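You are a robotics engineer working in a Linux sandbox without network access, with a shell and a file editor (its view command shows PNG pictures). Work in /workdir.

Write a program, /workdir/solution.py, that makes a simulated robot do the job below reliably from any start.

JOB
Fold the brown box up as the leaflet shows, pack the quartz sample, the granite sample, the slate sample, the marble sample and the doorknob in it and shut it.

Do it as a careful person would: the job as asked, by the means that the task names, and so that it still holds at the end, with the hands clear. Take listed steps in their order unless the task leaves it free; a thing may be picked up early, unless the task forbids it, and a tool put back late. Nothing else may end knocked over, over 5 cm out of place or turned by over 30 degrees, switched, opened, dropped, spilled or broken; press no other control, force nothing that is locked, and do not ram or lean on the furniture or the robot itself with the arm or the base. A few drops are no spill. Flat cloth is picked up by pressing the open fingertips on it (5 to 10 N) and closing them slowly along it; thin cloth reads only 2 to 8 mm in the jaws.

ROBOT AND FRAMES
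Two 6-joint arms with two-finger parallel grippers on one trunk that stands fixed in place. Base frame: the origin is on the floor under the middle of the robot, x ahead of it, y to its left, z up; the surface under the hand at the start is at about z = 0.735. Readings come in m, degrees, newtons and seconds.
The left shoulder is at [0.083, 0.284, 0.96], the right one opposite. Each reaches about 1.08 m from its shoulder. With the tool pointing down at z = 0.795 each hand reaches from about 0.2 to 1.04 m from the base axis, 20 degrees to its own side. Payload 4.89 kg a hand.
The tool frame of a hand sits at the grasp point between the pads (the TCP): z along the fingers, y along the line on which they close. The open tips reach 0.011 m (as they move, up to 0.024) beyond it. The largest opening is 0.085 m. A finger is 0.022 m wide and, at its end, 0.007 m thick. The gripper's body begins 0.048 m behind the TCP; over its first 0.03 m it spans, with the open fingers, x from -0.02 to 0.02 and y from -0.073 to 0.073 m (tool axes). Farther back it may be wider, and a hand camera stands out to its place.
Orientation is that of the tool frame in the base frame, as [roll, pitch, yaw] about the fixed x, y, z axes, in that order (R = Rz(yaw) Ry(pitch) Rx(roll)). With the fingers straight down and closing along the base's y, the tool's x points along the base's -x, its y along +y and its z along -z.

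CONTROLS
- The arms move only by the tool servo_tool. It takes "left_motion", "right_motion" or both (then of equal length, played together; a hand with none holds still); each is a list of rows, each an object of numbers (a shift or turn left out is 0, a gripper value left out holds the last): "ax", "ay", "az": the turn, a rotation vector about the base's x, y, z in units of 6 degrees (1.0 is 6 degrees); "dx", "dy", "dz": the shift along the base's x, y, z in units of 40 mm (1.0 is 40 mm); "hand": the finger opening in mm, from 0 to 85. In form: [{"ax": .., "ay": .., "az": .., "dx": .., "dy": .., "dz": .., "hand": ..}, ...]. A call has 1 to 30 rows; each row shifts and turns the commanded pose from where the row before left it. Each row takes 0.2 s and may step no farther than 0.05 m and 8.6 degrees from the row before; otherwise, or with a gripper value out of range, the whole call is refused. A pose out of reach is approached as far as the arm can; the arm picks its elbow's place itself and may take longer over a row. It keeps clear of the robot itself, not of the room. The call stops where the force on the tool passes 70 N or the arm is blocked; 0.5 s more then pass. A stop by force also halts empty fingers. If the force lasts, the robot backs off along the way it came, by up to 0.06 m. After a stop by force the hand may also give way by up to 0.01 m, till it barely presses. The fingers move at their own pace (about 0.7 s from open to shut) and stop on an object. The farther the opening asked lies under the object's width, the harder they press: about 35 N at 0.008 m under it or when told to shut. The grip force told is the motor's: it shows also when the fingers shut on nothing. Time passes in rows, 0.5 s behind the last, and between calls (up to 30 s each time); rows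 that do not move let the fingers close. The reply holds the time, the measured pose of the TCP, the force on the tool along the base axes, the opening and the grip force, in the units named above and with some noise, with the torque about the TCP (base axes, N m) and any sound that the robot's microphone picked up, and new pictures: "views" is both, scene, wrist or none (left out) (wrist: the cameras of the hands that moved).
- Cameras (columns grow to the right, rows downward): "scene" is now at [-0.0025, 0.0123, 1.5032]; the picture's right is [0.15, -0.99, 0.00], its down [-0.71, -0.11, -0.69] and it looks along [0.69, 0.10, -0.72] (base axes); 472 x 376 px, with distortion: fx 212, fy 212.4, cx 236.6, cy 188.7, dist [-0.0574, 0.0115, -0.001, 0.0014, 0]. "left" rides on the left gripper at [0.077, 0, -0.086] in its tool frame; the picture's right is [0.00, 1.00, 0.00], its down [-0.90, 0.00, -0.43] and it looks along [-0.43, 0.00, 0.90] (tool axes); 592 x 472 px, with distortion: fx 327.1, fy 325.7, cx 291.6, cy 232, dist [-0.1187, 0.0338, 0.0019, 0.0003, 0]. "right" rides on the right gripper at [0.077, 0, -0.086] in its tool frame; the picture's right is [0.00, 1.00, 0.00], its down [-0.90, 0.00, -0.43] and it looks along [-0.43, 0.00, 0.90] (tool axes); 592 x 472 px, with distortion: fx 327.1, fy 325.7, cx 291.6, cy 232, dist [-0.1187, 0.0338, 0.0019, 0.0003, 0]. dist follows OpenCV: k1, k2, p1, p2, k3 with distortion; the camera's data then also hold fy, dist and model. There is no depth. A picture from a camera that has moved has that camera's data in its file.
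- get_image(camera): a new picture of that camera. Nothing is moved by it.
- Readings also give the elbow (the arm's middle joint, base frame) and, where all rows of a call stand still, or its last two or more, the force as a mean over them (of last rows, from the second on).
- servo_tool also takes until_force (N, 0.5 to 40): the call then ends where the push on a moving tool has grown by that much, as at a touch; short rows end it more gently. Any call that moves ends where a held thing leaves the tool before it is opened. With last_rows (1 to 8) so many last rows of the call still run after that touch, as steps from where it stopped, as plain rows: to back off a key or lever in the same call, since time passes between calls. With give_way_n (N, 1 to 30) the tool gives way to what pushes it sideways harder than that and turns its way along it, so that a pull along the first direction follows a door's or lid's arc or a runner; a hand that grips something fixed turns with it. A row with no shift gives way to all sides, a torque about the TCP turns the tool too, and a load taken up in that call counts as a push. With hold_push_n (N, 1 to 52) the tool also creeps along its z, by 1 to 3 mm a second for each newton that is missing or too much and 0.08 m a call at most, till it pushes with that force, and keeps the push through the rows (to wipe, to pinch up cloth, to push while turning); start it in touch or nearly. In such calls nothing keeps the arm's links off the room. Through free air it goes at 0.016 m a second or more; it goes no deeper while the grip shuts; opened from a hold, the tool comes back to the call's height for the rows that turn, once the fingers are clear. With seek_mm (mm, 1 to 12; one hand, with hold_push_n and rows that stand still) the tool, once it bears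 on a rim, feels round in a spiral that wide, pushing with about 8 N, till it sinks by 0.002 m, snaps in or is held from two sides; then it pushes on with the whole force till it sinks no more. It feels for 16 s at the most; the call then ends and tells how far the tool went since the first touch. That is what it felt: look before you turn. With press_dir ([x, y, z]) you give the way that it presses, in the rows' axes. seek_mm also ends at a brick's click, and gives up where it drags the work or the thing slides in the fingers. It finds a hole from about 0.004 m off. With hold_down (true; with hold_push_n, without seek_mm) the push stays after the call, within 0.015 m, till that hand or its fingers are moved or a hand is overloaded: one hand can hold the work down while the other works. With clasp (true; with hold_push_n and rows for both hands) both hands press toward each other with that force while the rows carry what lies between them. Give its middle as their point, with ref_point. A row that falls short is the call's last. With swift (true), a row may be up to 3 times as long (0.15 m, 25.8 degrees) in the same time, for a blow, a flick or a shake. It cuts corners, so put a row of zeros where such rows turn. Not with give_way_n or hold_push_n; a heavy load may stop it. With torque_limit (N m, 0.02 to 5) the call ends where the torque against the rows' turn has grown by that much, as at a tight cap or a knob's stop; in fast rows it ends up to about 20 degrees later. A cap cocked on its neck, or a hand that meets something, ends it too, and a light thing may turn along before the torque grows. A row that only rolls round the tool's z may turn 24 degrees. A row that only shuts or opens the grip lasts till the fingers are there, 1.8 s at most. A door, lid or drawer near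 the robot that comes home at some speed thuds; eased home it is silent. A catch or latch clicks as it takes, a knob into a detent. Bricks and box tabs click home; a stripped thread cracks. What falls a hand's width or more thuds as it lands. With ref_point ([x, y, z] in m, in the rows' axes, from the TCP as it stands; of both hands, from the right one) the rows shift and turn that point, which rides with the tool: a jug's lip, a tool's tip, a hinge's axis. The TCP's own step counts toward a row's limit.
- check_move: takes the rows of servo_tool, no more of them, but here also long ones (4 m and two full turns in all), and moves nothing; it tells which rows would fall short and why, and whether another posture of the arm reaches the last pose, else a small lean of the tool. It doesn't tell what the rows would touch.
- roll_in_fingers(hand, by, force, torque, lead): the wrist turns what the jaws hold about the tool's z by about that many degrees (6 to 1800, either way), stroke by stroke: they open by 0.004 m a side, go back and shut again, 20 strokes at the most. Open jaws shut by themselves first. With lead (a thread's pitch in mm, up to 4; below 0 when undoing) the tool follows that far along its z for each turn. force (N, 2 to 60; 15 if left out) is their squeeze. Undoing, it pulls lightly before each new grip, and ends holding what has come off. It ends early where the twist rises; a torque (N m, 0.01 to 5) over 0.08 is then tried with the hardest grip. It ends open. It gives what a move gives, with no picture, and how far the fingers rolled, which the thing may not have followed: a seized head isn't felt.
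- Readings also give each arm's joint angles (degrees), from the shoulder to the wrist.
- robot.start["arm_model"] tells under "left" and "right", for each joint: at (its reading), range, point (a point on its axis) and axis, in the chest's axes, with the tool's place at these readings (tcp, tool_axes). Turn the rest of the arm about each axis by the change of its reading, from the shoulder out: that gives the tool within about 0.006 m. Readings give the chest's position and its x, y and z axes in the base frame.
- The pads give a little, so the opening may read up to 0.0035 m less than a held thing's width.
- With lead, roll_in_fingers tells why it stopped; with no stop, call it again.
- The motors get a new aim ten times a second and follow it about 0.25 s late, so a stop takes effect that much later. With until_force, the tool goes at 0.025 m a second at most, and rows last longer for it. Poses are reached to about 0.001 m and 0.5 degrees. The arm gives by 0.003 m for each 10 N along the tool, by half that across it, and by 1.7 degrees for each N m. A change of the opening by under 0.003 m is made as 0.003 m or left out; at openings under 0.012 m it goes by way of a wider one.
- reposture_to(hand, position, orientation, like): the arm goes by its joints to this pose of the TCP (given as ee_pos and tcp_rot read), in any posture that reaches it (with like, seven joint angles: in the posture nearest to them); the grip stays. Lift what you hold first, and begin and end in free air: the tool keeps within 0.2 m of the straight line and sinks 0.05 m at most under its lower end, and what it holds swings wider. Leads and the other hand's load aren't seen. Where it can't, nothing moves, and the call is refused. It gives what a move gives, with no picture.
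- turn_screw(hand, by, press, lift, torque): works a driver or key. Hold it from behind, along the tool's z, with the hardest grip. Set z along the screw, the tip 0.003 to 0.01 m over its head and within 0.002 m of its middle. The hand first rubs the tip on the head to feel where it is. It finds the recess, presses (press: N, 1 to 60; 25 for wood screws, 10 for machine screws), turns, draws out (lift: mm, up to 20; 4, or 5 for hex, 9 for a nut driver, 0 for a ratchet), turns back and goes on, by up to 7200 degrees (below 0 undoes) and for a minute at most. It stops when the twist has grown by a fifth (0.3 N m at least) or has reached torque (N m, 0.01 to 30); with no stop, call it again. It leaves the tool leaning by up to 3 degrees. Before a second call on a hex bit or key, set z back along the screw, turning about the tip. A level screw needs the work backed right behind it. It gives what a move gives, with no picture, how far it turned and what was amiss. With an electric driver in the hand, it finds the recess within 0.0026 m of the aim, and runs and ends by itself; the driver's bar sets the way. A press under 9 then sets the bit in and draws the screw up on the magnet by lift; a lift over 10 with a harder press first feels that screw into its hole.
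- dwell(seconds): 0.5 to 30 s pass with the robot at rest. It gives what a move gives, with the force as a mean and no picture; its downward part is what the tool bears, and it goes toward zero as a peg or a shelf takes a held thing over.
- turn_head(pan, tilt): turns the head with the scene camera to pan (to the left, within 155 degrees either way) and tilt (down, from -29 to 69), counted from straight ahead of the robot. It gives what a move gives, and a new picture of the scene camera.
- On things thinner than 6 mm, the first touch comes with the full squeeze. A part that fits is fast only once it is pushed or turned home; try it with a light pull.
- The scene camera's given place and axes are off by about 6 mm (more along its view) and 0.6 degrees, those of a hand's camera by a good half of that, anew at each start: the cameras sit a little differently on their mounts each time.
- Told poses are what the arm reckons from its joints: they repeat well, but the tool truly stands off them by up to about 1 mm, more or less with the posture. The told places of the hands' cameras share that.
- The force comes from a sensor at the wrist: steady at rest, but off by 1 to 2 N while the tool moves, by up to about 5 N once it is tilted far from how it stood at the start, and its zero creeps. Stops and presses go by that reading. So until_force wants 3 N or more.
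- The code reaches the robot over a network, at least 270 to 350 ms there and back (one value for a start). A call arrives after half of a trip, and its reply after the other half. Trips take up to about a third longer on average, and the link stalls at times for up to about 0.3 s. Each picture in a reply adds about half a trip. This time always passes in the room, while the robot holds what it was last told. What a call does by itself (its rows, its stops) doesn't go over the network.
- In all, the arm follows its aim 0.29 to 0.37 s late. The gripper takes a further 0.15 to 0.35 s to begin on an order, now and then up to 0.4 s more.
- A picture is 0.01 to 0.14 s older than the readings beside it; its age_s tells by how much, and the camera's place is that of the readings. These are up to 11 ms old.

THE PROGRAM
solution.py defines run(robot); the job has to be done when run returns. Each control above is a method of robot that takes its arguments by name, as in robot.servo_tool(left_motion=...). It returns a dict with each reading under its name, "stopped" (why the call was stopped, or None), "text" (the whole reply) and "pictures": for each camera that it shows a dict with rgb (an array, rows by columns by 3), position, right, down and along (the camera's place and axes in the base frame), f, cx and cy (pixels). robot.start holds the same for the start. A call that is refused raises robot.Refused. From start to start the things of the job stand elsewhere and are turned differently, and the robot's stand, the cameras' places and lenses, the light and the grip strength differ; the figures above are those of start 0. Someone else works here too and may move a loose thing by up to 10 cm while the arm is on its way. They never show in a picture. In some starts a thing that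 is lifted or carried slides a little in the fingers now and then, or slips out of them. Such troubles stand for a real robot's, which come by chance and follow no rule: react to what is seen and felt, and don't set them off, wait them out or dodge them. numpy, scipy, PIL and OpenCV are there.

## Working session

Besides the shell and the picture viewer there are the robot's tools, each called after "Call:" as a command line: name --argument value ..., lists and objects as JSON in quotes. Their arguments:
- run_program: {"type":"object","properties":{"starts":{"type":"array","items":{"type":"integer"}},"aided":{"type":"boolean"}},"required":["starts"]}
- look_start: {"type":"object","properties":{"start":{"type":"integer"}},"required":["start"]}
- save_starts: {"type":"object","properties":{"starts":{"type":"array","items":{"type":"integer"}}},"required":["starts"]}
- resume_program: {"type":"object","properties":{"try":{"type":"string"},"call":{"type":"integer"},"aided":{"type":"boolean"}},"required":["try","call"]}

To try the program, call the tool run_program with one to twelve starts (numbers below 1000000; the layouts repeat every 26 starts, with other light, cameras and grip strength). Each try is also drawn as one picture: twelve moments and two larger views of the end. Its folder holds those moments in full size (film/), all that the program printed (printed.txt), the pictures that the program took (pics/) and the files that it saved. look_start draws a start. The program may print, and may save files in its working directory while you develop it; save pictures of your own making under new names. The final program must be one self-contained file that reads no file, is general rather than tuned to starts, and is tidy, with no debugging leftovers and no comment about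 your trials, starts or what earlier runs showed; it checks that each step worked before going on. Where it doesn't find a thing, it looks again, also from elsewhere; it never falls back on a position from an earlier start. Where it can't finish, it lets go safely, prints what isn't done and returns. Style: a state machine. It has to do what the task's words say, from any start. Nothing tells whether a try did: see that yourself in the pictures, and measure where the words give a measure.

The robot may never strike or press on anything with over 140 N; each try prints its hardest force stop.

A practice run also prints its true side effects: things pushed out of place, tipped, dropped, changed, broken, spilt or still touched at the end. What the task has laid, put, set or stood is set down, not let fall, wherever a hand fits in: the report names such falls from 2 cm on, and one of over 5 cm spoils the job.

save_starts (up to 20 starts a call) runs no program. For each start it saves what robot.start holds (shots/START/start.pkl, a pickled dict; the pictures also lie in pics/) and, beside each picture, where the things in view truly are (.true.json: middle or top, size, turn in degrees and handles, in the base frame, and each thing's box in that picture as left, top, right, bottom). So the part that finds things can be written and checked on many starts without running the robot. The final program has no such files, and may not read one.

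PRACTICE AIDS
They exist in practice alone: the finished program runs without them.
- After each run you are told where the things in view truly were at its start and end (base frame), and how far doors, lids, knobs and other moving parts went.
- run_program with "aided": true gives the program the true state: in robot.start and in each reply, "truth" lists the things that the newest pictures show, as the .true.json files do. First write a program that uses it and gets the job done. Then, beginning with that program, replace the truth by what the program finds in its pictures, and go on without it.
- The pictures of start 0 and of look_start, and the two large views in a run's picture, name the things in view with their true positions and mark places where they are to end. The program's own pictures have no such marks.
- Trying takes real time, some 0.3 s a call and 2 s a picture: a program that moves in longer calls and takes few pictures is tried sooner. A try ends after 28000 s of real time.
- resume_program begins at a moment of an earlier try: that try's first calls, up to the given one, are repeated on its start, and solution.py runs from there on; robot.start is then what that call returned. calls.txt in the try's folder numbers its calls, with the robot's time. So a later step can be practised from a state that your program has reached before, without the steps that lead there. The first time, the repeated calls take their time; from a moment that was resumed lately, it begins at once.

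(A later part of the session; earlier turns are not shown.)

```bash
cd /workdir; cmp solution.py dev/solution_054.py && echo same; cat dev/src/e_job.py
```

```text
same

# ------------------------------------------------------------------ the job

SIDES = ('near side', 'far side')
FRONT_EARS = ('near front ear', 'far front ear')
BACK_EARS = ('near back ear', 'far back ear')
WINGS = ('near wing', 'far wing')
LID = ('lid', 'flap') + WINGS
SET_SHARE = 0.55            # the share of a bend that the card keeps
EAR_BENT_BACK = -28         # bending a side over bends its ears back against the end walls
OVERHANG_X = 46.0           # the base's middle lies this far from the table's edge while the box is folded
PLACES = dict(zip(THINGS, ((-33, -37), (33, -37), (-33, 15), (33, 15), (0, 55))))
LOWEST_V = -19              # with a full grip the hand gets no nearer to the front wall
SHALLOW = 17                # with the fingertips this high the gripper's body clears the walls
SQUEEZE = 12                # an opening well under the width of any thing
Grip = namedtuple('Grip', 'solid pose width hang')

FRONT_LOCKED = {'front wall': 90, 'wall top': 81, 'inner wall': 98, **dict.fromkeys(SIDES + FRONT_EARS, 90)}
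FRONT_SPRUNG = [{'front wall': 52, 'wall top': top, 'inner wall': inner, **dict.fromkeys(SIDES + FRONT_EARS, 87)}
                for top, inner in ((45, 55), (45, 20), (15, 5))]
LID_SHUT = {'back wall': 88, 'lid': 92, 'flap': 87}
LID_SPRUNG = {'back wall': 53, 'lid': 45, 'flap': 66}

OVER_BLANK = Pose(vec(18, 60, 250), leaning(back=1), 85)
OVER_FRONT = Pose(vec(15, -100, 185), leaning(12))
OVER_BACK = Pose(vec(15, 125, 185), leaning(-12))
OVER_LID = Pose(vec(10, 285, 185), leaning(-15))
OVER_TRAY = Pose(vec(15, -30, 185), leaning(8))
LEFT_ASIDE = Pose(vec(0, 370, 150), DOWN)


def gripping(kind, yaw):
    """Tool axes for gripping a thing. The knob lies farthest away, so for it the wrist leans more."""
    return leaning(back=18 if kind == 'knob' else 10, yaw=yaw)


class Job:
    """The state machine. A state attempts one step, looks at what came of it and returns the next state's name."""

    STEPS = {
        'survey': 'find the box and the things to pack',
        'free_blank': 'get the flat box free of the cloth',
        'place_blank': 'slide the flat box to the edge of the table',
        'calibrate': 'measure the flat box closely',
        'fold_far_side': 'fold the far side up',
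        'fold_near_side': 'fold the near side up',
        'fold_front_ears': 'fold the front ears in',
        'square_sides': 'square the sides',
        'raise_front': 'raise the front wall',
        'roll_front': 'roll the inner wall in',
        'lock_front': 'lock the inner wall',
        'shift_box': 'slide the box over to the things',
        'fold_back_ears': 'fold the back ears in',
        'raise_back': 'raise the back wall',
        'hold_lid': 'lay the lid back',
        'fold_wings': 'fold the wings in',
        'fold_flap': 'fold the flap in',
        'free_lid': 'let go of the lid',
        'pack': 'pack the samples and the doorknob',
        'swing_lid': 'swing the lid over',
        'shut_lid': 'shut the lid',
        'slide_back': 'slide the box back from the edge',
    }
    MOST_VISITS = {'free_blank': 10, 'place_blank': 16, 'fold_front_ears': 7, 'fold_back_ears': 7, 'fold_wings': 7,
                   'pack': 18}

    def __init__(self, robot):
        self.hands, self.eyes = Hands(robot), Eyes()
        self.angles = self.eyes.angles
        self.troubles = (Setback, robot.Refused)
        self.state, self.visits = 'survey', Counter()
        self.holder = self.goal_y = self.fallen = self.free_spot = None
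        self.things, self.bent_to = {}, {}
        self.snags, self.snag_depths, self.vain_pulls = [], {}, 0

    def run(self):
        try:
            while self.state != 'done':
                self.visits[self.state] += 1
                if self.visits[self.state] > self.MOST_VISITS.get(self.state, 5):
                    raise Setback('it does not come right')
                self.state = getattr(self, self.state)()
            print('The box is folded, packed and shut.')
        except self.troubles as trouble:
            self.give_up(trouble)

    @contextmanager
    def attempt(self):
        """Moves that may go wrong: the hands then back off, and the state goes on to look."""
        try:
            yield
        except self.troubles as trouble:
            print(f'Trouble while trying to {self.STEPS[self.state]}: {trouble}')
            self.back_off()

    def back_off(self):
        """Lifts each hand that is not holding the work down clear of it."""
        for hand in HANDS:
            if hand != self.holder:
                try:
                    if self.hands.grips(hand):
                        self.release(hand)
                    self.hands.rise(hand, 110)
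                except self.troubles as trouble:
                    print(f'Could not lift the {hand} hand: {trouble}')

    def release(self, hand):
        """Sets down what the hand grips, right where it is, and opens."""
        self.hands.go(hand, at_height(self.hands.pose(hand), 3), step=3, touch=4)
        self.hands.grip(hand, min(85, round(self.hands.opening(hand)) + 10))

    def give_up(self, trouble):
        self.holder = None
        self.back_off()
        steps = list(self.STEPS)
        print(f'Could not {self.STEPS[self.state]}: {trouble}.')
        print('Not done: ' + '; '.join(self.STEPS[step] for step in steps[steps.index(self.state):]) + '.')

    # ---- looking, holding and sliding

    def view(self, hand, pose=None):
        if pose:
            with self.attempt():
                self.hands.settle(hand, pose)
        return View(hand, self.hands.picture(hand), self.hands.opening(hand), self.eyes.mounts[hand])

    def over_table(self, x, y, height, lean):
        """The open hand over a spot that is given in the base frame."""
        frame = self.hands.frame
        return Pose(frame.from_base(vec(x, y, TABLE_Z + height)), frame.axes.T @ leaning(back=lean), 85)

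    def look(self, hand, pose, *names, panels=PANELS, cases=({},)):
        """Measures the box's place and the named panels' angles, from elsewhere if need be."""
        aside = 50 if hand == 'left' else -50
        for shift, least_fit in (((0, 0, 0), 0.15), ((0, 0, 70), 0.13), ((-30, aside, 40), 0.11), ((0, 0, 20), 0.08)):
            view = self.view(hand, shifted(pose, *shift))
            if self.eyes.track(view, names, panels, cases, least_fit):
                self.hands.frame = self.eyes.frame
                return view
        raise Setback('the box is not to be seen')

    def bears(self, hand):
        return self.holder == hand and self.hands.force(hand)[2] > 15

    def hold(self, hand, pose, newtons=35):
        if not self.bears(hand):
            self.let_go()
            self.hands.go(hand, at_height(pose, 95), pose)
            self.hands.hold_down(hand, newtons)
            self.holder = hand

    def hold_base(self):
        self.hold('left', Pose(vec(10, 40, 8), leaning(-35)))

    def let_go(self, height=75):
        if self.holder:
            hand, self.holder = self.holder, None
            self.hands.rise(hand, height)

    @property
    def goal(self):
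        return Frame(self.eyes.edge + OVERHANG_X, self.goal_y, 0)

    def is_placed(self, slack=1.0):
        """Whether the box lies square to the table's edge and overhangs it by as much as it should."""
        return np.all(np.abs(np.subtract(self.eyes.frame, self.goal)) < slack * vec(7, 15, 2.5))

    def drag_box(self, right_v, goal):
        """Both hands press on the box and slide it to the goal."""
        hands = self.hands
        left, right = Pose(vec(10, 205, 7), leaning(-8, 8)), Pose(vec(10, right_v, 7), leaning(20, 18))
        self.let_go(90)
        hands.move(left=[at_height(left, 90), left], right=[at_height(right, 90), right])
        hands.drag(goal, left=left, right=right)
        self.eyes.frame = goal
        hands.rise('left', 75)
        hands.rise('right', 75)

    def next_bend(self, name, first, wanted, most):
        """How far to bend a panel: as far as first, and on later tries by what it has fallen short."""
        if name in self.bent_to and self.angles[name] > 0.7 * wanted:
            first = self.bent_to[name] + max(0, wanted - self.angles[name]) / SET_SHARE
        self.bent_to[name] = min(first, most)
        return self.bent_to[name]

    def fold_off_table(self, name, crease, top, seconds, lean, bite):
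        """Bends a panel over with the left hand, peeling it off the table first if it still lies there."""
        length, rest = reach_of(name), self.angles[name]
        if rest < 15 and not any(peel(self.hands, crease, length, push=push) for push in (15, 19)):
            raise Setback(f'the {name} slips off the fingertip')
        start = max(np.degrees(np.arcsin((bite + 4) / length)), min(rest - 15, 60))
        bend_over(self.hands, crease, length, start, top, seconds, lean, bite)
        self.angles[name] = SET_SHARE * top

    # ---- getting ready

    def survey(self):
        """Finds the flat box, the table's edge and the things."""
        for spot in (None, (700, 220), (620, 120), (800, 300)):
            view = self.view('left', spot and self.over_table(*spot, 330, lean=3))
            if self.eyes.find_blank(view) and self.eyes.find_edge(view):
                break
        else:
            raise Setback('no flat box is to be seen on a table')
        self.hands.frame = self.eyes.frame
        self.find_things(list(THINGS), self.eyes.frame.y - 290)
        self.goal_y = max(thing.frame.y for thing in self.things.values()) + 250
        return 'place_blank'

    def find_things(self, names, y):
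        """Looks over the table about this y, from one place after another, until the named things are sure."""
        found = []
        for dx, dy, height, lean in ((0, 0, 250, 8), (-20, 60, 210, 4), (60, -40, 200, 14), (0, 110, 250, 8),
                                     (0, -110, 250, 8), (-70, 0, 250, 0)):
            view = self.view('right', self.over_table(self.eyes.edge + 130 + dx, y + dy, height, lean))
            found = distinct(found + self.eyes.things(view))
            self.things = named(found, names)
            if sum(thing.fit > SURE_FIT for thing in self.things.values()) == len(names):
                return
        if not self.things:
            raise Setback('nothing is to be seen of the ' + ', the '.join(names))

    def place_blank(self):
        """Drags the flat box square to the table's edge, so that its near panels can be reached from below."""
        hands, eyes = self.hands, self.eyes
        self.let_go()
        hands.go('right', self.over_table(eyes.edge + 60, self.goal_y - 330, 200, lean=8))
        view = self.view('left', OVER_BLANK)
        if not eyes.find_blank(view):
            return 'survey'
        eyes.find_edge(view)
        hands.frame, self.snags = eyes.frame, eyes.cloth_on_blank(view)
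        if self.snags:
            return 'free_blank'
        if self.is_placed():
            return 'calibrate'
        with self.attempt():
            self.drag_box(-105, self.goal)
        return 'place_blank'

    def free_blank(self):
        """A short drag leaves loose cloth behind. Cloth that lies far in, or has stayed as far in, is caught."""
        hands = self.hands
        caught = [snag for snag in self.snags if snag.depth > self.snag_depths.get(snag.end, 22) - 10]
        self.snag_depths.update({snag.end: snag.depth for snag in caught[:1] or self.snags})
        if self.vain_pulls == 3:
            raise Setback('the cloth is stuck in the card, and would be dragged along')
        with self.attempt():
            if caught:
                hands.go('left', at_height(at_cloth(hands, caught[0].handle, 62), 130))
                self.hold('right', Pose(vec(-25, -8, 9), leaning(back=36, yaw=65)), newtons=45)
                self.vain_pulls += not draw_off(hands, caught[0])
            else:
                self.drag_box(-105, Frame(*hands.frame.to_base(-28 * X)[:2], hands.frame.yaw))
        return 'place_blank'

    def calibrate(self):
        """Views of the flat box with each hand turned two ways tell how the cameras sit and where the box is."""
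        views = [self.view('left', OVER_BLANK), self.view('left', Pose(vec(0, 70, 220), leaning(yaw=-90)))]
        self.hands.go('left', Pose(vec(90, 200, 170), leaning(yaw=-90), 40))
        views += [self.view('right', Pose(vec(0, -70, 220), leaning(back=5, yaw=90))),
                  self.view('right', Pose(vec(5, -60, 205), leaning(14, 6)))]
        if not self.eyes.calibrate(views, self.eyes.frame):
            return 'place_blank'
        self.eyes.find_edge(views[0])
        self.hands.frame = self.eyes.frame
        return 'fold_far_side'

    # ---- folding, in the leaflet's order

    def fold_far_side(self):
        with self.attempt():
            self.hold('right', Pose(vec(-18, -30, 8), leaning(40)))
            top = self.next_bend('far side', 165, 88, 174)
            self.fold_off_table('far side', crease_of('far side').moved(30 * Y), top, 8, lean=10, bite=12)
            self.angles.update({'far front ear': EAR_BENT_BACK, 'far back ear': EAR_BENT_BACK})
        self.look('left', Pose(vec(30, 90, 185), leaning(yaw=-90), 24), 'far side')
        return 'fold_near_side' if self.angles['far side'] > 83 else 'fold_far_side'

    def fold_near_side(self):
        with self.attempt():
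            if not self.is_placed(4):
                self.drag_box(0, self.goal)
            else:
                if self.holder == 'right':
                    self.let_go()
                self.hands.go('right', Pose(vec(-130, -90, 110), leaning(back=40, yaw=20)))
                self.hold_base()
                top = self.next_bend('near side', 164, 88, 174)
                bend_near_side(self.hands, min(self.angles['near side'] - 22, 60), top, 8)
                self.angles.update({'near side': 89, 'near front ear': EAR_BENT_BACK, 'near back ear': EAR_BENT_BACK})
        self.look('right', OVER_FRONT, *SIDES, *FRONT_EARS)
        return 'fold_front_ears' if self.angles['near side'] > 83 else 'fold_near_side'

    def fold_ear(self, name, first, wanted):
        start = min(self.angles[name] - 17, 55 if self.angles[name] > 50 else EAR_BENT_BACK - 17)
        top = self.next_bend(name, first, wanted, 175)
        bend_ear(self.hands, name, start, top, 3 * (top == 175))
        self.angles[name] = wanted

    def fold_front_ears(self):
        """Folds one ear for each visit. A side that leans inward would drive its ear into the base."""
        with self.attempt():
            self.hold_base()
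            ear = next(name for name in FRONT_EARS if self.angles[name] < 74)
            if self.angles[PANELS[ear].parent] > 91.5:
                nudge_side(self.hands, PANELS[ear].parent, 72)
            self.fold_ear(ear, 160, 83)
        self.look('right', OVER_FRONT, *SIDES, *FRONT_EARS)
        return 'square_sides' if min(self.angles[name] for name in FRONT_EARS) >= 74 else 'fold_front_ears'

    def square_sides(self):
< truncated lines 314-317 >
...old_base()
            for name in reversed(SIDES):
                if self.angles[name] < 88:
                    nudge_side(self.hands, name, 90 + 7 * tries)
        self.look('right', OVER_FRONT, *SIDES, *FRONT_EARS)
        return 'raise_front' if min(self.angles[name] for name in SIDES) > 87.5 - 1.5 * tries else 'square_sides'

    def raise_front(self):
        with self.attempt():
            if not self.is_placed(3) or self.hands.frame.to_base(LIFT_SPOT)[0] > self.eyes.edge - 5:
                self.drag_box(0, self.goal)
            else:
                self.hold_base()
                raise_front_wall(self.hands, 85)
                self.angles.update({'front wall': 41, 'wall top': 3, 'inner wall': 1})
        self.look('right', OVER_FRONT, *SIDES, *FRONT_EARS, 'front wall')
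        return 'roll_front' if self.angles['front wall'] > 34 else 'raise_front'

    def roll_front(self):
        self.hands.clicks = 0
        with self.attempt():
            self.hold_base()
            roll_front_wall(self.hands)
            pinch_front_wall(self.hands)
            self.let_go()
            press_tabs_home(self.hands)
        return self.check_front()

    def lock_front(self):
        """Presses along the top of a wall that stands, but whose tabs have not both been heard to go home."""
        with self.attempt():
            self.hold_base()
            for u in (ROLL_U, 40, -40):
                if self.hands.clicks < TABS:
                    press_front_wall(self.hands, u, 1 + 3 * self.visits['lock_front'])
        return self.check_front()

    def check_front(self):
        self.look('right', OVER_FRONT, cases=[FRONT_LOCKED] + FRONT_SPRUNG)
        if self.angles['front wall'] < 90:
            return 'roll_front'
        return 'shift_box' if self.hands.clicks >= TABS or self.visits['lock_front'] > 1 else 'lock_front'

    def shift_box(self):
        """Draws the box toward the things by its front wall, so that the right hand can reach the lid."""
        hands = self.hands
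        if self.visits['shift_box'] == 1:
            self.find_things(list(THINGS), self.goal_y - 284)
            self.goal_y = min(self.goal_y, max(thing.frame.y for thing in self.things.values()) + 155)
        pinch = Pose(vec(ROLL_U, WALL_V, 15), DOWN, 30)
        with self.attempt():
            self.let_go(100)
            hands.go('right', at_height(pinch, 80), at_height(pinch, 60))
            if not hands.go('right', pinch, touch=8):
                raise Setback('the fingers came down on something')
            hands.go('right', pinch._replace(opening=0), rest=6)
            hands.frame = self.eyes.frame = self.goal
            hands.go('right', pinch._replace(opening=0), step=12, rest=2)
            hands.go('right', pinch, rest=5)
            hands.rise('right', 90)
        self.look('left', OVER_BACK, *BACK_EARS)
        return 'fold_back_ears' if self.is_placed(1.5) else 'shift_box'

    def hold_tray(self):
        self.hold('right', Pose(vec(0, 5, 8), leaning(22)))

    def fold_back_ears(self):
        """Folds one ear for each visit."""
        with self.attempt():
            for ear in [name for name in BACK_EARS if self.angles[name] < 84][:1]:
                self.hold_tray()
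                self.fold_ear(ear, 174, 92)
        self.look('left', OVER_BACK, *BACK_EARS)
        if not self.is_placed(3):
            return 'shift_box'
        return 'raise_back' if min(self.angles[name] for name in BACK_EARS) >= 84 else 'fold_back_ears'

    def raise_back(self):
        with self.attempt():
            self.hold_tray()
            raise_back_wall(self.hands, 97)
            self.hands.rise('left', 150)
            self.angles['back wall'] = 34
        self.look('left', shifted(OVER_LID, v=30, z=50), 'back wall')
        return 'hold_lid' if self.angles['back wall'] > 22 else 'raise_back'

    def hold_lid(self):
        """The right hand presses the lid down on the table; the light tray rocks up behind it."""
        hands, axes = self.hands, leaning(35, 10)
        with self.attempt():
            self.let_go(110)
            hands.move(left=[LEFT_ASIDE], right=[Pose(vec(0, 120, 190), axes)])
            hands.go('right', Pose(vec(0, 175, 140), axes))
            hands.go('right', Pose(vec(0, 190, 60), axes), Pose(vec(0, 190, 10), axes), step=15)
            hands.hold_down('right')
            self.holder = 'right'
        if not self.bears('right'):
            self.look('right', OVER_TRAY, 'back wall')
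            return 'hold_lid'
        self.angles['back wall'] = 0
        return self.check_lid()

    def check_lid(self, *names):
        """Looks at the lid that the right hand holds down and tells what it still needs."""
        if not self.bears('right'):
            self.holder = None
            self.back_off()
            self.look('right', OVER_TRAY, 'back wall')
            return 'hold_lid'
        self.hands.rise('left', 110)
        self.look('left', OVER_LID, *names, panels=LID)
        if min(self.angles[name] for name in WINGS) < 88:
            return 'fold_wings'
        return 'fold_flap' if self.angles['flap'] < 56 else 'free_lid'

    def fold_wings(self):
        """Folds one wing for each visit."""
        hands = self.hands
        name = next(name for name in WINGS if self.angles[name] < 88)
        crease, seconds = crease_of(name), 5 if name in self.bent_to else 2
        with self.attempt():
            hands.go('left', Pose(vec(0, 260, 110) + 110 * crease.out, leaning(yaw=-90), 40))
            if name == 'near wing':
                start = np.clip(self.angles[name] - 15, 0, 50)
                bend_over(hands, crease, reach_of(name), start, 178, seconds, lean=22, opening=40, pinch=4)
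            else:
                self.fold_off_table(name, crease, 178, seconds, lean=12, bite=10)
            self.angles[name], self.bent_to[name] = 98, 178
        return self.check_lid(name)

    def fold_flap(self):
        """The flap is left short of square: pressing on the inner wall, it is what keeps the lid shut."""
        with self.attempt():
            self.fold_off_table('flap', crease_of('flap'), self.next_bend('flap', 130, 66, 150), 0, lean=12, bite=10)
        return self.check_lid('flap')

    def free_lid(self):
        hands, pose = self.hands, self.hands.pose('right')
        with self.attempt():
            hands.go('left', LEFT_ASIDE)
            self.holder = None
            hands.settle('right', shifted(pose, v=-10, z=50), shifted(pose, v=-60, z=130), step=20)
        self.angles['back wall'] = 30
        return 'pack'

    # ---- packing

    def pack(self):
        """Looks into the box and fills the first free place. What has fallen is picked up and set down anew."""
        inside = self.eyes.contents(self.look('right', OVER_TRAY, 'back wall'))
        filled = [name for name in THINGS if name != self.fallen and any(self.lies_at(thing, name) for thing in inside)]
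        all_in = sorted(thing.solid.kind for thing in inside) == sorted(kind for kind, _ in THINGS.values())
        if len(filled) == len(THINGS) or all_in and not self.fallen:
            return 'swing_lid'
        name, self.fallen = self.fallen or next(name for name in THINGS if name not in filled), None
        alike = [other for other in THINGS if THINGS[other][0] == THINGS[name][0] and other not in filled]
        strays = [thing for thing in inside
                  if thing.solid.kind == THINGS[name][0] and not any(self.lies_at(thing, other) for other in filled)]
        just_seen = bool(strays) or name not in self.things
        if not strays and just_seen:
            self.find_things(alike, self.eyes.frame.y - 190)
        thing = strays[0] if strays else self.things.pop(name if name in self.things else next(iter(self.things)))
        with self.attempt():
            others = [other for other in inside + list(self.things.values()) if apart(other, thing.frame) > 20]
            if not self.put(self.pick(thing, others, just_seen), *PLACES[name]):
                self.fallen = name
                self.eyes.falls.append(self.hands.tcp('right')[0][:2])
        return 'pack'

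    def spot_of(self, thing):
        """A thing's u, v and yaw."""
        frame = self.eyes.frame
        return *frame.from_base(vec(*thing.frame[:2], 0))[:2], wrapped(thing.frame.yaw - frame.yaw, 180)

    def lies_at(self, thing, name):
        solid, (u, v, yaw) = thing.solid, self.spot_of(thing)
        square = solid.kind == 'knob' or abs(yaw) < 15
        low = thing.floor + solid.top[:, 2].max() < WALL_TOP - 10
        near = np.all(np.abs(vec(u, v) - PLACES[name]) < (9, 9 + (FLAT[1] - solid.width) / 2))
        return solid.kind == THINGS[name][0] and square and low and near

    def grips_for(self, thing):
        """Ways to grip a thing, the best first: across it or along it, deep or shallow, wide or tight."""
        solid, (u, v, yaw) = thing.solid, self.spot_of(thing)
        deep, yaw = thing.floor + solid.middle - 4, 0 if solid.length == solid.width else yaw
        for turn, off, z, room in product((0, 90), (0, 7, -7), (deep, max(deep, SHALLOW)), (18, 8)):
            axes, width = gripping(solid.kind, wrapped(yaw + turn, 180)), solid.length if turn else solid.width
            tip = vec(u, v, z) + (7 * axes[:, 2] + off * axes[:, 0]) * (1, 1, 0)
            yield Grip(solid, Pose(tip, axes, width + room), width, z - thing.floor - solid.foot[:, 2].min())

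    def has_room(self, pose, others):
        """Whether the fingers are clear of the box's walls and of the other things."""
        hull = finger_hull(pose)
        blocked = (hull[:, 2] < WALL_TOP - 1) & (np.abs(np.abs(hull[:, :2]).max(axis=1) - 78) < 5)
        for other in others:
            within = other.frame.from_base(self.eyes.frame.to_base(hull - other.floor * Z))
            blocked |= np.all(np.abs(within) < np.abs(other.solid.top).max(axis=0), axis=1)
        return not blocked.any()

    def pick(self, thing, others, just_seen):
        """Looks at a thing closely and grips it; returns the grip."""
        hands, pose = self.hands, next(self.grips_for(thing)).pose
        view = self.view('right', pose._replace(tip=pose.tip - 105 * pose.axes[:, 2]))
        thing = self.eyes.closer(view, thing) or just_seen and thing.fit > 0.2 and thing
        if not thing:
            raise Setback('the thing is no longer where it was')
        grip = next((grip for grip in self.grips_for(thing) if self.has_room(grip.pose, others)), None)
        if grip is None:
            raise Setback('there is no room for the fingers')
        hands.go('right', at_height(grip.pose, 80), shifted(grip.pose, z=28))
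        if not hands.go('right', grip.pose, touch=6) and hands.pose('right').tip[2] > grip.pose.tip[2] + 5:
            raise Setback('the fingers came down on something')
        width = round(hands.grip('right', SQUEEZE))
        if not hands.grips('right'):
            hands.grip('right', grip.pose.opening)
            raise Setback('the thing is not in the grip')
        self.free_spot = self.free_spot or thing
        return grip._replace(width=max(width, thing.solid.width))

    def set_down(self, pose, lowest, opening):
        """Lowers the held thing until it touches, and opens."""
        self.hands.go('right', at_height(pose, lowest), step=3, touch=4)
        self.hands.go('right', self.hands.pose('right')._replace(opening=opening), rest=4)

    def put(self, grip, u, v):
        """Carries the held thing to its place; returns whether it got there.

        A sample that is gripped by its ends does not fit in. It is set down on the board, to be gripped anew.
        """
        hands, start, high = self.hands, self.hands.pose('right'), WALL_TOP + 9 + grip.hang
        by_its_ends = grip.width > FLAT[0] - 8
        if by_its_ends:
            goal = start._replace(tip=vec(*self.spot_of(self.free_spot)[:2], BOARD + grip.hang))
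        else:
            axes = gripping(grip.solid.kind, 90 * (grip.solid.kind == 'knob'))
            tip = vec(u, max(v, LOWEST_V), CARD + grip.hang) + 7 * axes[:, 2] * (1, 1, 0)
            goal = Pose(tip, axes, start.opening)
        path = [at_height(start, high), at_height(goal, high)]
        if start.tip[1] < -135 and not by_its_ends:
            over_wall = [goal._replace(tip=vec(15, v, z)) for v, z in ((-135, high), (-60, high), (-48, high - 10))]
            path = [at_height(start, high - 24), *over_wall, at_height(goal, high - 12)]
        hands.go('right', *path, shifted(goal, z=25), step=25, carrying=True)
        if not hands.grips('right'):
            print('The thing has slipped out of the fingers.')
            hands.rise('right', 85)
            return False
        self.set_down(goal, goal.tip[2] - 6, grip.width + 8)
        if v < LOWEST_V and not by_its_ends:
            hands.go('right', at_height(hands.pose('right'), SHALLOW), rest=1)
            hands.grip('right', SQUEEZE)
            lifted = shifted(hands.pose('right'), z=3)
            moved = shifted(lifted, v=v - LOWEST_V)
            hands.go('right', lifted, moved, step=6)
            self.set_down(moved, SHALLOW - 5, grip.width + 6)
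        hands.go('right', at_height(hands.pose('right'), 85), step=20)
        return not by_its_ends

    # ---- shutting

    def swing_lid(self):
        aside = Pose(vec(15, -170, 200), leaning(25))
        with self.attempt():
            self.hands.go('right', aside)
            swing_lid_over(self.hands, self.angles['back wall'])
            self.angles.update({'back wall': 51, 'lid': 34})
        self.look('right', aside, 'back wall', 'lid')
        return 'shut_lid' if self.angles['back wall'] + self.angles['lid'] > 65 else 'swing_lid'

    def lid_is_shut(self):
        self.look('right', OVER_TRAY, 'lid', cases=(LID_SHUT, LID_SPRUNG))
        return self.angles['back wall'] + self.angles['lid'] > 175

    def shut_lid(self):
        with self.attempt():
            tuck_lid(self.hands, self.angles['lid'])
            press_lid(self.hands)
        self.hands.go('left', Pose(vec(0, 260, 170), leaning(-15), 70))
        return 'slide_back' if self.lid_is_shut() else 'shut_lid'

    def slide_back(self):
        """Pushes the shut box by its near side until it stands wholly on the table."""
        hands = self.hands
        push = Pose(vec(-78 - FINGER_HALF_WIDTH, 0, 16), leaning(back=15), 85)
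        travel = self.eyes.edge + 90 - hands.frame.x
        with self.attempt():
            hands.go('right', shifted(push, u=-20, z=70), shifted(push, u=-20))
            hands.go('right', shifted(push, u=travel), step=8)
            hands.go('right', shifted(push, u=travel - 20), shifted(push, u=travel - 20, z=70))
            hands.frame = self.eyes.frame = hands.frame._replace(x=hands.frame.x + travel)
        if not self.lid_is_shut():
            return 'shut_lid'
        return 'done' if hands.frame.x > self.eyes.edge + 77 else 'slide_back'


def run(robot):
    Job(robot).run()
```

```bash
cd /workdir; cat dev/src/a_base.py dev/src/b_hands.py
```

```text
"""Fold the flat brown box, pack the four samples and the doorknob in it and shut it.

Lengths are in millimetres and angles in degrees. Most poses are given in the box frame: its origin is on the
table under the middle of the box's base, u points away from the robot, v toward the lid and z up.

Card springs back, so every crease is bent well past its right angle while the other hand holds the work down.
After each step a hand camera measures where the box is and how its panels stand.
"""
from collections import Counter, namedtuple
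from contextlib import contextmanager
from itertools import product
import re
import weakref

import cv2
import numpy as np
from scipy import ndimage, optimize
from scipy.spatial import KDTree
from scipy.spatial.transform import Rotation

X, Y, Z = np.eye(3)
HANDS = ('left', 'right')
TABLE_Z = 735.0


class Setback(Exception):
    """A step could not be carried out."""


def sin(angle):
    return np.sin(np.radians(angle))


def cos(angle):
    return np.cos(np.radians(angle))


def vec(*parts):
    return np.array(parts, float)


def turned(axis, angle):
    return Rotation.from_rotvec(np.asarray(axis) * np.radians(angle)).as_matrix()


def wrapped(angle, period=360):
    return (angle + period / 2) % period - period / 2


# ------------------------------------------------------------------ the box

CARD = 3.0
WALL_TOP = 51.0
Panel = namedtuple('Panel', 'parent hinge out outline')


def both_halves(half):
    return half + [(-u, v) for u, v in reversed(half)]


def cut_pattern():
    """Each panel's parent, a point of its crease, the way it extends from there and its outline, all laid flat."""
    panels = {
        'base': Panel(None, (0, 0), (0, 1), both_halves([(76.5, -81.6), (76.5, 81.6)])),
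        'front wall': Panel('base', (0, -81.6), (0, -1), both_halves([(76.5, -81.6), (76.5, -129.8)])),
        'wall top': Panel('front wall', (0, -129.8), (0, -1), both_halves([(73.5, -129.8), (73.5, -136.6)])),
        'inner wall': Panel('wall top', (0, -136.6), (0, -1), both_halves(
            [(73.5, -136.6), (70.5, -183), (58, -183), (58, -185.7), (25, -185.7), (25, -183)])),
        'back wall': Panel('base', (0, 81.6), (0, 1), both_halves([(76.5, 81.6), (76.5, 129.7)])),
        'lid': Panel('back wall', (0, 129.7), (0, 1), both_halves([(72, 129.7), (72, 282.8)])),
        'flap': Panel('lid', (0, 282.8), (0, 1), both_halves([(66.5, 282.8), (55.5, 321.5)])),
    }
    for name, s in (('near', -1), ('far', 1)):
        side = f'{name} side'
        for panel, parent, (u, v), (du, dv), outline in (
                (side, 'base', (76.5, 0), (1, 0), [(76.5, -78.3), (124.5, -78.3), (124.5, 78.3), (76.5, 78.3)]),
                (f'{name} front ear', side, (76.5, -78.3), (0, -1),
                 [(79.5, -78.3), (79.5, -138.5), (112, -138.5), (122.5, -119), (122.5, -78.3)]),
                (f'{name} back ear', side, (76.5, 78.3), (0, 1),
                 [(79.5, 78.3), (79.5, 132.5), (112, 132.5), (122.5, 113), (122.5, 78.3)]),
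                (f'{name} wing', 'lid', (72, 235), (1, 0),
                 [(72, 135), (88, 142), (102, 157), (111.5, 178), (111.5, 259), (72, 275)])):
            panels[panel] = Panel(parent, (s * u, v), (s * du, dv), [(s * a, b) for a, b in outline])
    return panels


PANELS = cut_pattern()


def reach_of(name):
    """How far a panel extends from its crease."""
    panel = PANELS[name]
    return max(np.subtract(corner, panel.hinge) @ panel.out for corner in panel.outline)


class Crease(namedtuple('Crease', 'point out up')):
    """A point of a crease, and the panel's direction and inner normal before it is bent."""

    def direction(self, angle):
        return self.out * cos(angle) + self.up * sin(angle)

    def normal(self, angle):
        return self.up * cos(angle) - self.out * sin(angle)

    def back(self, angle, radius):
        """The point on the panel's outer face at this distance from the crease."""
        return self.point + radius * self.direction(angle) - CARD / 2 * self.normal(angle)

    def moved(self, shift):
        return self._replace(point=self.point + shift)


def placing(name, angles):
    """The turn and shift that take a panel from the flat pattern to where it stands, in the box frame."""
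    panel = PANELS[name]
    if panel.parent is None:
        return np.eye(3), np.zeros(3)
    turn, shift = placing(panel.parent, angles)
    bend = turned(np.cross(vec(*panel.out, 0), Z), angles.get(name, 0))
    hinge = vec(*panel.hinge, CARD / 2)
    return turn @ bend, shift + turn @ (hinge - bend @ hinge)


def crease_of(name, angles=None):
    panel = PANELS[name]
    turn, shift = placing(panel.parent, angles or {})
    return Crease(turn @ vec(*panel.hinge, CARD / 2) + shift, turn @ vec(*panel.out, 0), turn @ Z)


class Frame(namedtuple('Frame', 'x y yaw')):
    """A frame that lies on the table."""

    @property
    def axes(self):
        return turned(Z, self.yaw)

    def to_base(self, points):
        return np.asarray(points) @ self.axes.T + vec(self.x, self.y, TABLE_Z)

    def from_base(self, points):
        return (np.asarray(points) - vec(self.x, self.y, TABLE_Z)) @ self.axes


# ------------------------------------------------------------------ the hands

Pose = namedtuple('Pose', 'tip axes opening', defaults=[0])
DOWN = turned(Y, 180)
STILL = {'dx': 0.0}
FINGER_HALF_WIDTH = 11.0
FINGER_HALF_THICKNESS = 7.0
GIVE = 0.45                 # how far the arm yields to a push, per newton
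DRAG_LAG = 4.5              # how far a dragging hand moves before the card follows
SHUT_FINGERS = np.array([(x, side * np.interp(depth, [0, 25, 60], [6.5, 7.5, 28]), -depth)
                         for x in (-FINGER_HALF_WIDTH, FINGER_HALF_WIDTH) for side in (-1, 1) for depth in range(50)])


def leaning(right=0, back=0, yaw=0):
    """Fingers down, the wrist leaning to the right (-v) and back toward the robot (-u); yaw turns all of it."""
    return turned(Z, yaw) @ turned(Y, -back) @ turned(X, right) @ DOWN


def finger_reach(opening):
    """How far the fingertips reach beyond the TCP: they swing on an arc."""
    return np.sqrt(57.5 ** 2 - (min(opening, 85) / 2 - 5.5) ** 2) - 33


def finger_at(point, axes, opening, side):
    """The pose that puts the tip of one finger (on side +-1 of the tool's y) at this point."""
    return Pose(point - side * opening / 2 * axes[:, 1], axes, opening)


def finger_hull(pose):
    """Points in and on both fingers, which thicken toward the gripper's body."""
    depths = np.arange(0, 62, 3)
    points = [(x, side * (pose.opening / 2 + share * thickness), -depth)
              for depth, thickness in zip(depths, np.interp(depths, (8, 12, 34, 41), (6.5, 11.5, 11.5, 31)))
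              for x, side, share in product((-FINGER_HALF_WIDTH, 0, FINGER_HALF_WIDTH), (-1, 1), (0, 0.33, 0.67, 1))]
    return pose.tip + points @ pose.axes.T


def shifted(pose, u=0, v=0, z=0):
    return pose._replace(tip=pose.tip + vec(u, v, z))


def at_height(pose, z):
    return pose._replace(tip=vec(*pose.tip[:2], z))


class Hands:
    """Moves the fingertips along paths that are given in a frame on the table."""

    def __init__(self, robot):
        self.robot, self.reply, self.frame = robot, robot.start, Frame(0, 0, 0)
        self.aim, self.told_opening, self.clicks = {}, {}, 0
        for hand in HANDS:
            self.aim[hand] = self.tcp(hand)
            self.told_opening[hand] = min(round(self.opening(hand)), 85)

    def call(self, control, **arguments):
        self.reply = getattr(self.robot, control)(**arguments)
        self.clicks += sum(line.count('click') for line in self.reply['text'].splitlines() if line.startswith('heard'))
        return self.reply

    def tcp(self, hand):
        axes = Rotation.from_euler('xyz', self.reply[hand + '_tcp_rot'], degrees=True).as_matrix()
        return 1000 * np.array(self.reply[hand + '_ee_pos']), axes

    def opening(self, hand):
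        return 1000 * self.reply[hand + '_opening']

    def grips(self, hand):
        return self.reply[hand + '_gripper_force'] > 10 and self.opening(hand) > 4

    def force(self, hand):
        return np.array(self.reply[hand + '_ft_force']) @ self.frame.axes

    def pose(self, hand):
        """Where the hand is, with the opening that it was last told."""
        position, axes = self.tcp(hand)
        opening = self.told_opening[hand]
        tip = self.frame.from_base(position + finger_reach(opening) * axes[:, 2])
        return Pose(tip, self.frame.axes.T @ axes, opening)

    def target(self, pose):
        axes = self.frame.axes @ pose.axes
        return self.frame.to_base(pose.tip) - finger_reach(pose.opening) * axes[:, 2], axes

    def rows(self, paths, step, turn):
        """Rows that take the hands through their paths in step, and the row at which each waypoint is reached."""
        legs = {}
        for hand, path in paths.items():
            stops = [self.aim[hand]] + [self.target(pose) for pose in path]
            legs[hand] = [(b[0] - a[0], Rotation.from_matrix(b[1] @ a[1].T).as_rotvec(degrees=True))
                          for a, b in zip(stops, stops[1:])]
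        counts = np.max([[max(1, np.linalg.norm(shift) / step, np.linalg.norm(spin) / turn) for shift, spin in leg]
                         for leg in legs.values()], axis=0)
        counts = np.ceil(counts).astype(int)
        rows = {hand: [] for hand in paths}
        for hand, path in paths.items():
            opening = self.told_opening[hand]
            for pose, (shift, spin), count in zip(path, legs[hand], counts):
                row = dict(zip(('dx', 'dy', 'dz', 'ax', 'ay', 'az'), (np.r_[shift / 40, spin / 6] / count).tolist()))
                first = row if pose.opening == opening else dict(row, hand=float(pose.opening))
                rows[hand] += [first] + [row] * (count - 1)
                opening = pose.opening
        return rows, np.cumsum(counts)

    def play(self, rows, options):
        """Returns None if all rows ran as asked, else the number of the row in which they stopped, and why."""
        total = len(next(iter(rows.values())))
        for first in range(0, total, 30):
            motions = {hand + '_motion': part[first:first + 30] for hand, part in rows.items()}
            reply = self.call('servo_tool', **motions, **options)
            if reply['stopped']:
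                row = re.search(r'row (\d+)', reply['stopped'])
                return first + (int(row.group(1)) if row else 1), reply['stopped']
            if 'out of reach' in reply['text']:
                return first + 30, 'out of reach'
        return None

    def move(self, step=45, turn=8, rest=0, carrying=False, touch=None, **paths):
        """Runs through the hands' waypoints; returns False if a touch or the loss of the load ended it early."""
        for _ in range(4):
            rows, ends = self.rows(paths, step, turn)
            stop = self.play({hand: part + [STILL] * rest for hand, part in rows.items()},
                             {'until_force': touch} if touch else {})
            if stop is None:
                for hand, path in paths.items():
                    self.aim[hand], self.told_opening[hand] = self.target(path[-1]), path[-1].opening
                return True
            row, reason = stop
            leg = min(np.searchsorted(ends, row), len(ends) - 1)
            for hand, path in paths.items():
                self.aim[hand], self.told_opening[hand] = self.tcp(hand), path[leg].opening
            if 'held thing' in reason:
                if carrying and not all(map(self.grips, paths)):
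                    return False
            elif reason != 'out of reach':
                if touch and 'limit' not in reason:
                    return False
                break
            paths = {hand: path[leg:] for hand, path in paths.items()}
        raise Setback(reason)

    def go(self, hand, *path, **how):
        return self.move(**{hand: path}, **how)

    def settle(self, hand, *path, **how):
        """A move that ends at rest in free air, where the aim can be set right after a press."""
        self.go(hand, *path, rest=1, **how)
        if np.linalg.norm(self.aim[hand][0] - self.tcp(hand)[0]) > 1.5:
            self.aim[hand] = self.tcp(hand)

    def rise(self, hand, height):
        pose = self.pose(hand)
        self.settle(hand, at_height(pose, max(pose.tip[2], height)))

    def grip(self, hand, opening):
        self.call('servo_tool', **{hand + '_motion': [{'hand': float(opening)}]})
        self.told_opening[hand] = opening
        return self.opening(hand)

    def wait(self, seconds):
        if seconds:
            self.call('dwell', seconds=seconds)

    def hold_down(self, hand, newtons=35):
        """Presses down from just above the card and keeps pressing until this hand moves again."""
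        self.call('servo_tool', **{hand + '_motion': [STILL] * 6},
                  hold_push_n=newtons, hold_down=True, press_dir=[0, 0, -1])
        self.bear(hand)
        if self.force(hand)[2] < 0.7 * newtons - 2:
            raise Setback(f'the {hand} hand does not bear on anything')

    def gather(self, hand, newtons=8):
        """Presses the open fingertips on cloth and closes them slowly along it."""
        self.hold_down(hand, newtons)
        openings = [*np.arange(self.told_opening[hand] - 6, 12, -6), 0, 0, 0, 0]
        self.call('servo_tool', **{hand + '_motion': [{'hand': float(opening)} for opening in openings]},
                  hold_push_n=newtons, press_dir=[0, 0, -1])
        self.told_opening[hand] = 0
        self.bear(hand)

    def drag(self, goal, newtons=10, **presses):
        """Presses the fingertips on the card below them and slides it along until the frame lies at the goal."""
        start, change = np.array(self.frame), np.subtract(goal, self.frame)
        count = int(np.clip(max(np.hypot(*change[:2]) / 7, abs(change[2]) / 1.5), 3, 21))
        stops = [Frame(*(start + share * change)) for share in np.linspace(0, 1, count + 1)[1:]]
        paths = {hand: [pose._replace(tip=self.frame.from_base(stop.to_base(pose.tip)),
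                                      axes=self.frame.axes.T @ stop.axes @ pose.axes) for stop in stops]
                 for hand, pose in presses.items()}
        for hand, path in paths.items():
            travel = path[-1].tip - presses[hand].tip
            path.append(shifted(path[-1], *travel * (0.07 + DRAG_LAG / (np.linalg.norm(travel) + 0.5))))
        rows, _ = self.rows(paths, 45, 8)
        self.call('servo_tool', **{hand + '_motion': [STILL] * 6 + rows[hand] + [STILL] * 2 for hand in rows},
                  hold_push_n=newtons, press_dir=[0, 0, -1])
        self.frame = goal
        for hand in presses:
            self.bear(hand)

    def bear(self, hand):
        """Takes note that a press has left the arm's aim below the place where its hand is."""
        position, axes = self.tcp(hand)
        self.aim[hand] = position - GIVE * self.force(hand)[2] * Z, axes

    def picture(self, hand):
        """A picture from the hand's camera; with a grainy camera, the mean of several."""
        def take():
            return self.robot.get_image(camera=hand)['pictures'][hand]

        picture = take()
        rgb = picture['rgb'].astype(np.float32)
        grain = np.median(np.abs(rgb - cv2.GaussianBlur(rgb, (0, 0), 1.5))[:250]) / rgb[:250].mean()
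        more = [take()['rgb'] for _ in range(min(3, int(8000 * grain ** 2)))]
        return dict(picture, rgb=np.mean([rgb] + more, axis=0, dtype=np.float32))
```

Call:
run_program --starts '[284,285,286,287,288,289,290,291,292,293,294,295]'

```text
start 284: the program ran to its end; ended at 290 s after 114 calls; force stops 2, the hardest at 70 N; side effects: child tee was pushed out of place; picture: runs/057_start284/film.png
truly, at the start (base frame, m): brown box middle [0.698, 0.205, 0.737], turned -31.0 degrees; quartz sample middle [0.647, -0.171, 0.753], turned -82.0 degrees; brown box inside top [0.698, 0.206, 0.738], turned -31.0 degrees; granite sample middle [0.637, -0.104, 0.753], turned -82.0 degrees; slate sample middle [0.732, -0.159, 0.753], turned -82.0 degrees; marble sample middle [0.722, -0.091, 0.753], turned -82.0 degrees; doorknob middle [0.802, -0.114, 0.754], turned -82.0 degrees; brown box left side middle [0.611, 0.256, 0.737], turned to 0.1 degrees (shut 90.0, open 0.0); brown box left back ear middle [0.665, 0.346, 0.737], turned to 0.0 degrees (shut 90.0, open 0.0); brown box back wall middle [0.751, 0.296, 0.737], turned to 0.5 degrees (shut 90.0, open 0.0); brown box left lid wing middle [0.726, 0.431, 0.738], turned to -0.0 degrees (shut 90.0, open 0.0); brown box left front ear middle [0.556, 0.163, 0.737], turned to 0.0 degrees (shut 90.0, open 0.0); brown box lid middle [0.802, 0.382, 0.738], turned to 0.4 degrees (shut 90.0, open 0.0); brown box front wall middle [0.644, 0.114, 0.737], turned to -0.0 degrees (shut 90.0, open 0.0); brown box right side middle [0.784, 0.153, 0.737], turned to -0.0 degrees (shut 90.0, open 0.0); brown box right back ear middle [0.838, 0.244, 0.737], turned to -0.0 degrees (shut 90.0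, open 0.0)
truly, at the end (base frame, m): brown box middle [0.728, 0.274, 0.737], turned -29.0 degrees; quartz sample middle [0.647, -0.171, 0.753], turned -82.0 degrees; brown box inside top [0.728, 0.275, 0.738], turned -29.0 degrees; granite sample middle [0.637, -0.104, 0.753], turned -82.0 degrees; slate sample middle [0.732, -0.159, 0.753], turned -82.0 degrees; marble sample middle [0.722, -0.091, 0.753], turned -82.0 degrees; doorknob middle [0.802, -0.114, 0.754], turned -82.0 degrees; blue swatch board middle [0.721, -0.126, 0.739], turned -82.0 degrees; brown box back wall middle [0.779, 0.366, 0.737], turned to 0.8 degrees (shut 90.0, open 0.0); brown box right back ear middle [0.867, 0.316, 0.737], turned to 0.4 degrees (shut 90.0, open 0.0); brown box right side middle [0.815, 0.224, 0.737], turned to 0.6 degrees (shut 90.0, open 0.0); brown box left back ear middle [0.691, 0.415, 0.737], turned to 0.4 degrees (shut 90.0, open 0.0); brown box left side middle [0.64, 0.323, 0.737], turned to 1.2 degrees (shut 90.0, open 0.0); brown box lid middle [0.828, 0.454, 0.739], turned to 0.5 degrees (shut 90.0, open 0.0); brown box front wall middle [0.676, 0.181, 0.737], turned to 0.6 degrees (shut 90.0, open 0.0); brown box right lid wing middle [0.909, 0.412, 0.739], turned to -0.4 degrees (shut 90.0, open 0.0)
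truly, parts that move: brown box left side turns from 90 (shut) to 0 (open) degrees: 0.1 at the start, 0.1 to 1.2 on the way, 1.2 at the end; brown box left back ear turns from 90 (shut) to 0 (open) degrees: 0 at the start, 0 to 0.6 on the way, 0.4 at the end; brown box back wall turns from 90 (shut) to 0 (open) degrees: 0.5 at the start, -0 to 3.7 on the way, 0.8 at the end; brown box left lid wing turns from 90 (shut) to 0 (open) degrees: -0 at the start, -0 to 0.2 on the way, 0.2 at the end; brown box left front ear turns from 90 (shut) to 0 (open) degrees: 0 at the start, 0 to 5.9 on the way, 0.7 at the end; brown box lid turns from 90 (shut) to 0 (open) degrees: 0.4 at the start, -1.7 to 5.7 on the way, 0.5 at the end; brown box front wall turns from 90 (shut) to 0 (open) degrees: -0 at the start, -0 to 6.3 on the way, 0.6 at the end; brown box right side turns from 90 (shut) to 0 (open) degrees: -0 at the start, -0 to 0.6 on the way, 0.6 at the end
Trouble while trying to get the flat box free of the cloth: stopped in row 3 (right hand): the force on the tool passed its limit at 70 N (the readings are from after the stop); the commanded pose is now the measured one
Trouble while trying to get the flat box free of the cloth: stopped in row 3 (right hand): the force on the tool passed its limit at 70 N (the readings are from after the stop); the commanded pose is now the measured one
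Could not get the flat box free of the cloth: the cloth is stuck in the card, and would be dragged along.
Not done: get the flat box free of the cloth; slide the flat box to the edge of the table; measure the flat box closely; fold the far side up; fold the near side up; fold the front ears in; square the sides; raise the front wall; roll the inner wall in; lock the inner wall; slide the box over to the things; fold the back ears in; raise the back wall; lay the lid back; fold the wings in; fold the flap in; let go of the lid; pack the samples and the doorknob; swing the lid over; shut the lid; slide the box back from the edge.

start 285: the program ran to its end; ended at 741 s after 356 calls; force stops 0; side effects: none; picture: runs/057_start285/film.png
truly, at the start (base frame, m): brown box middle [0.818, 0.257, 0.736], turned -2.0 degrees; quartz sample middle [0.77, -0.091, 0.753], turned -90.0 degrees; brown box inside top [0.818, 0.259, 0.738], turned -2.0 degrees; granite sample middle [0.77, -0.023, 0.753], turned -90.0 degrees; slate sample middle [0.856, -0.091, 0.753], turned -90.0 degrees; marble sample middle [0.856, -0.023, 0.753], turned -90.0 degrees; doorknob middle [0.932, -0.057, 0.754], turned -90.0 degrees; brown box left back ear middle [0.721, 0.366, 0.736], turned to 0.0 degrees (shut 90.0, open 0.0); brown box left side middle [0.717, 0.261, 0.736], turned to -0.0 degrees (shut 90.0, open 0.0); brown box left front ear middle [0.714, 0.153, 0.736], turned to -0.0 degrees (shut 90.0, open 0.0); brown box left lid wing middle [0.735, 0.469, 0.736], turned to 0.0 degrees (shut 90.0, open 0.0); brown box back wall middle [0.822, 0.363, 0.736], turned to -0.0 degrees (shut 90.0, open 0.0); brown box lid middle [0.825, 0.463, 0.736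], turned to 0.0 degrees (shut 90.0, open 0.0); brown box front wall middle [0.815, 0.151, 0.736], turned to -0.0 degrees (shut 90.0, open 0.0); brown box wall top middle [0.814, 0.124, 0.736], turned to -0.0 degrees (shut 90.0, open 0.0); brown box inner wall middle [0.813, 0.097, 0.736], turned to 0.0 degrees (shut 90.0, open 0.0)
truly, at the end (base frame, m): brown box middle [0.741, 0.135, 0.736], turned 0.0 degrees; brown box inside top [0.741, 0.137, 0.738], turned 0.0 degrees; slate sample middle [0.707, 0.151, 0.748], turned -89.0 degrees; marble sample middle [0.773, 0.152, 0.748], turned -89.0 degrees; doorknob middle [0.74, 0.19, 0.749], turned -3.0 degrees; brown box wall top middle [0.742, 0.057, 0.785], turned to 78.4 degrees (shut 90.0, open 0.0); brown box lid middle [0.741, 0.141, 0.784], turned to 92.3 degrees (shut 90.0, open 0.0); brown box lid flap middle [0.742, 0.064, 0.763], turned to 87.5 degrees (shut 90.0, open 0.0); brown box inner wall middle [0.742, 0.06, 0.762], turned to 100.5 degrees (shut 90.0, open 0.0); brown box right lid wing middle [0.811, 0.139, 0.765], turned to 97.6 degrees (shut 90.0, open 0.0); brown box front wall middle [0.742, 0.053, 0.761], turned to 89.5 degrees (shut 90.0, open 0.0); brown box right front ear middle [0.789, 0.057, 0.761], turned to 89.6 degrees (shut 90.0, open 0.0); brown box right side middle [0.818, 0.136, 0.761], turned to 89.3 degrees (shut 90.0, open 0.0); brown box left lid wing middle [0.672, 0.138, 0.765], turned to 98.3 degrees (shut 90.0, open 0.0); brown box left side middle [0.664, 0.135, 0.761], turned to 89.3 degrees (shut 90.0, open 0.0); brown box right back ear middle [0.791, 0.214, 0.761], turned to 89.5 degrees (shut 90.0, open 0.0)
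truly, parts that move: brown box left back ear turns from 90 (shut) to 0 (open) degrees: 0 at the start, -34.6 to 172 on the way, 89.5 at the end; brown box left side turns from 90 (shut) to 0 (open) degrees: -0 at the start, -0 to 148.2 on the way, 89.3 at the end; brown box left front ear turns from 90 (shut) to 0 (open) degrees: -0 at the start, -34.7 to 154.1 on the way, 89.6 at the end; brown box left lid wing turns from 90 (shut) to 0 (open) degrees: 0 at the start, 0 to 172 on the way, 98.3 at the end; brown box back wall turns from 90 (shut) to 0 (open) degrees: -0 at the start, -0.3 to 90.5 on the way, 88.3 at the end; brown box lid turns from 90 (shut) to 0 (open) degrees: 0 at the start, -1 to 92.3 on the way, 92.3 at the end; brown box front wall turns from 90 (shut) to 0 (open) degrees: -0 at the start, -0 to 91.2 on the way, 89.5 at the end; brown box wall top turns from 90 (shut) to 0 (open) degrees: -0 at the start, -0 to 80.4 on the way, 78.4 at the end
The box is folded, packed and shut.

start 286: the program ran to its end; ended at 701 s after 307 calls; force stops 0; side effects: none; picture: runs/057_start286/film.png
truly, at the start (base frame, m): brown box middle [0.674, 0.248, 0.736], turned -3.0 degrees; quartz sample middle [0.67, -0.091, 0.753], turned -90.0 degrees; brown box inside top [0.674, 0.25, 0.738], turned -3.0 degrees; granite sample middle [0.67, -0.023, 0.753], turned -90.0 degrees; slate sample middle [0.756, -0.091, 0.753], turned -90.0 degrees; marble sample middle [0.756, -0.023, 0.753], turned -90.0 degrees; doorknob middle [0.832, -0.057, 0.754], turned -90.0 degrees; brown box left side middle [0.574, 0.254, 0.736], turned to -0.0 degrees (shut 90.0, open 0.0); brown box left back ear middle [0.58, 0.359, 0.736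], turned to 0.0 degrees (shut 90.0, open 0.0); brown box left front ear middle [0.567, 0.147, 0.736], turned to -0.0 degrees (shut 90.0, open 0.0); brown box back wall middle [0.68, 0.354, 0.736], turned to -0.0 degrees (shut 90.0, open 0.0); brown box front wall middle [0.668, 0.143, 0.736], turned to -0.0 degrees (shut 90.0, open 0.0); brown box wall top middle [0.666, 0.115, 0.736], turned to -0.0 degrees (shut 90.0, open 0.0); brown box right side middle [0.775, 0.242, 0.736], turned to -0.0 degrees (shut 90.0, open 0.0); brown box left lid wing middle [0.596, 0.463, 0.736], turned to 0.0 degrees (shut 90.0, open 0.0); brown box inner wall middle [0.664, 0.088, 0.736], turned to 0.0 degrees (shut 90.0, open 0.0)
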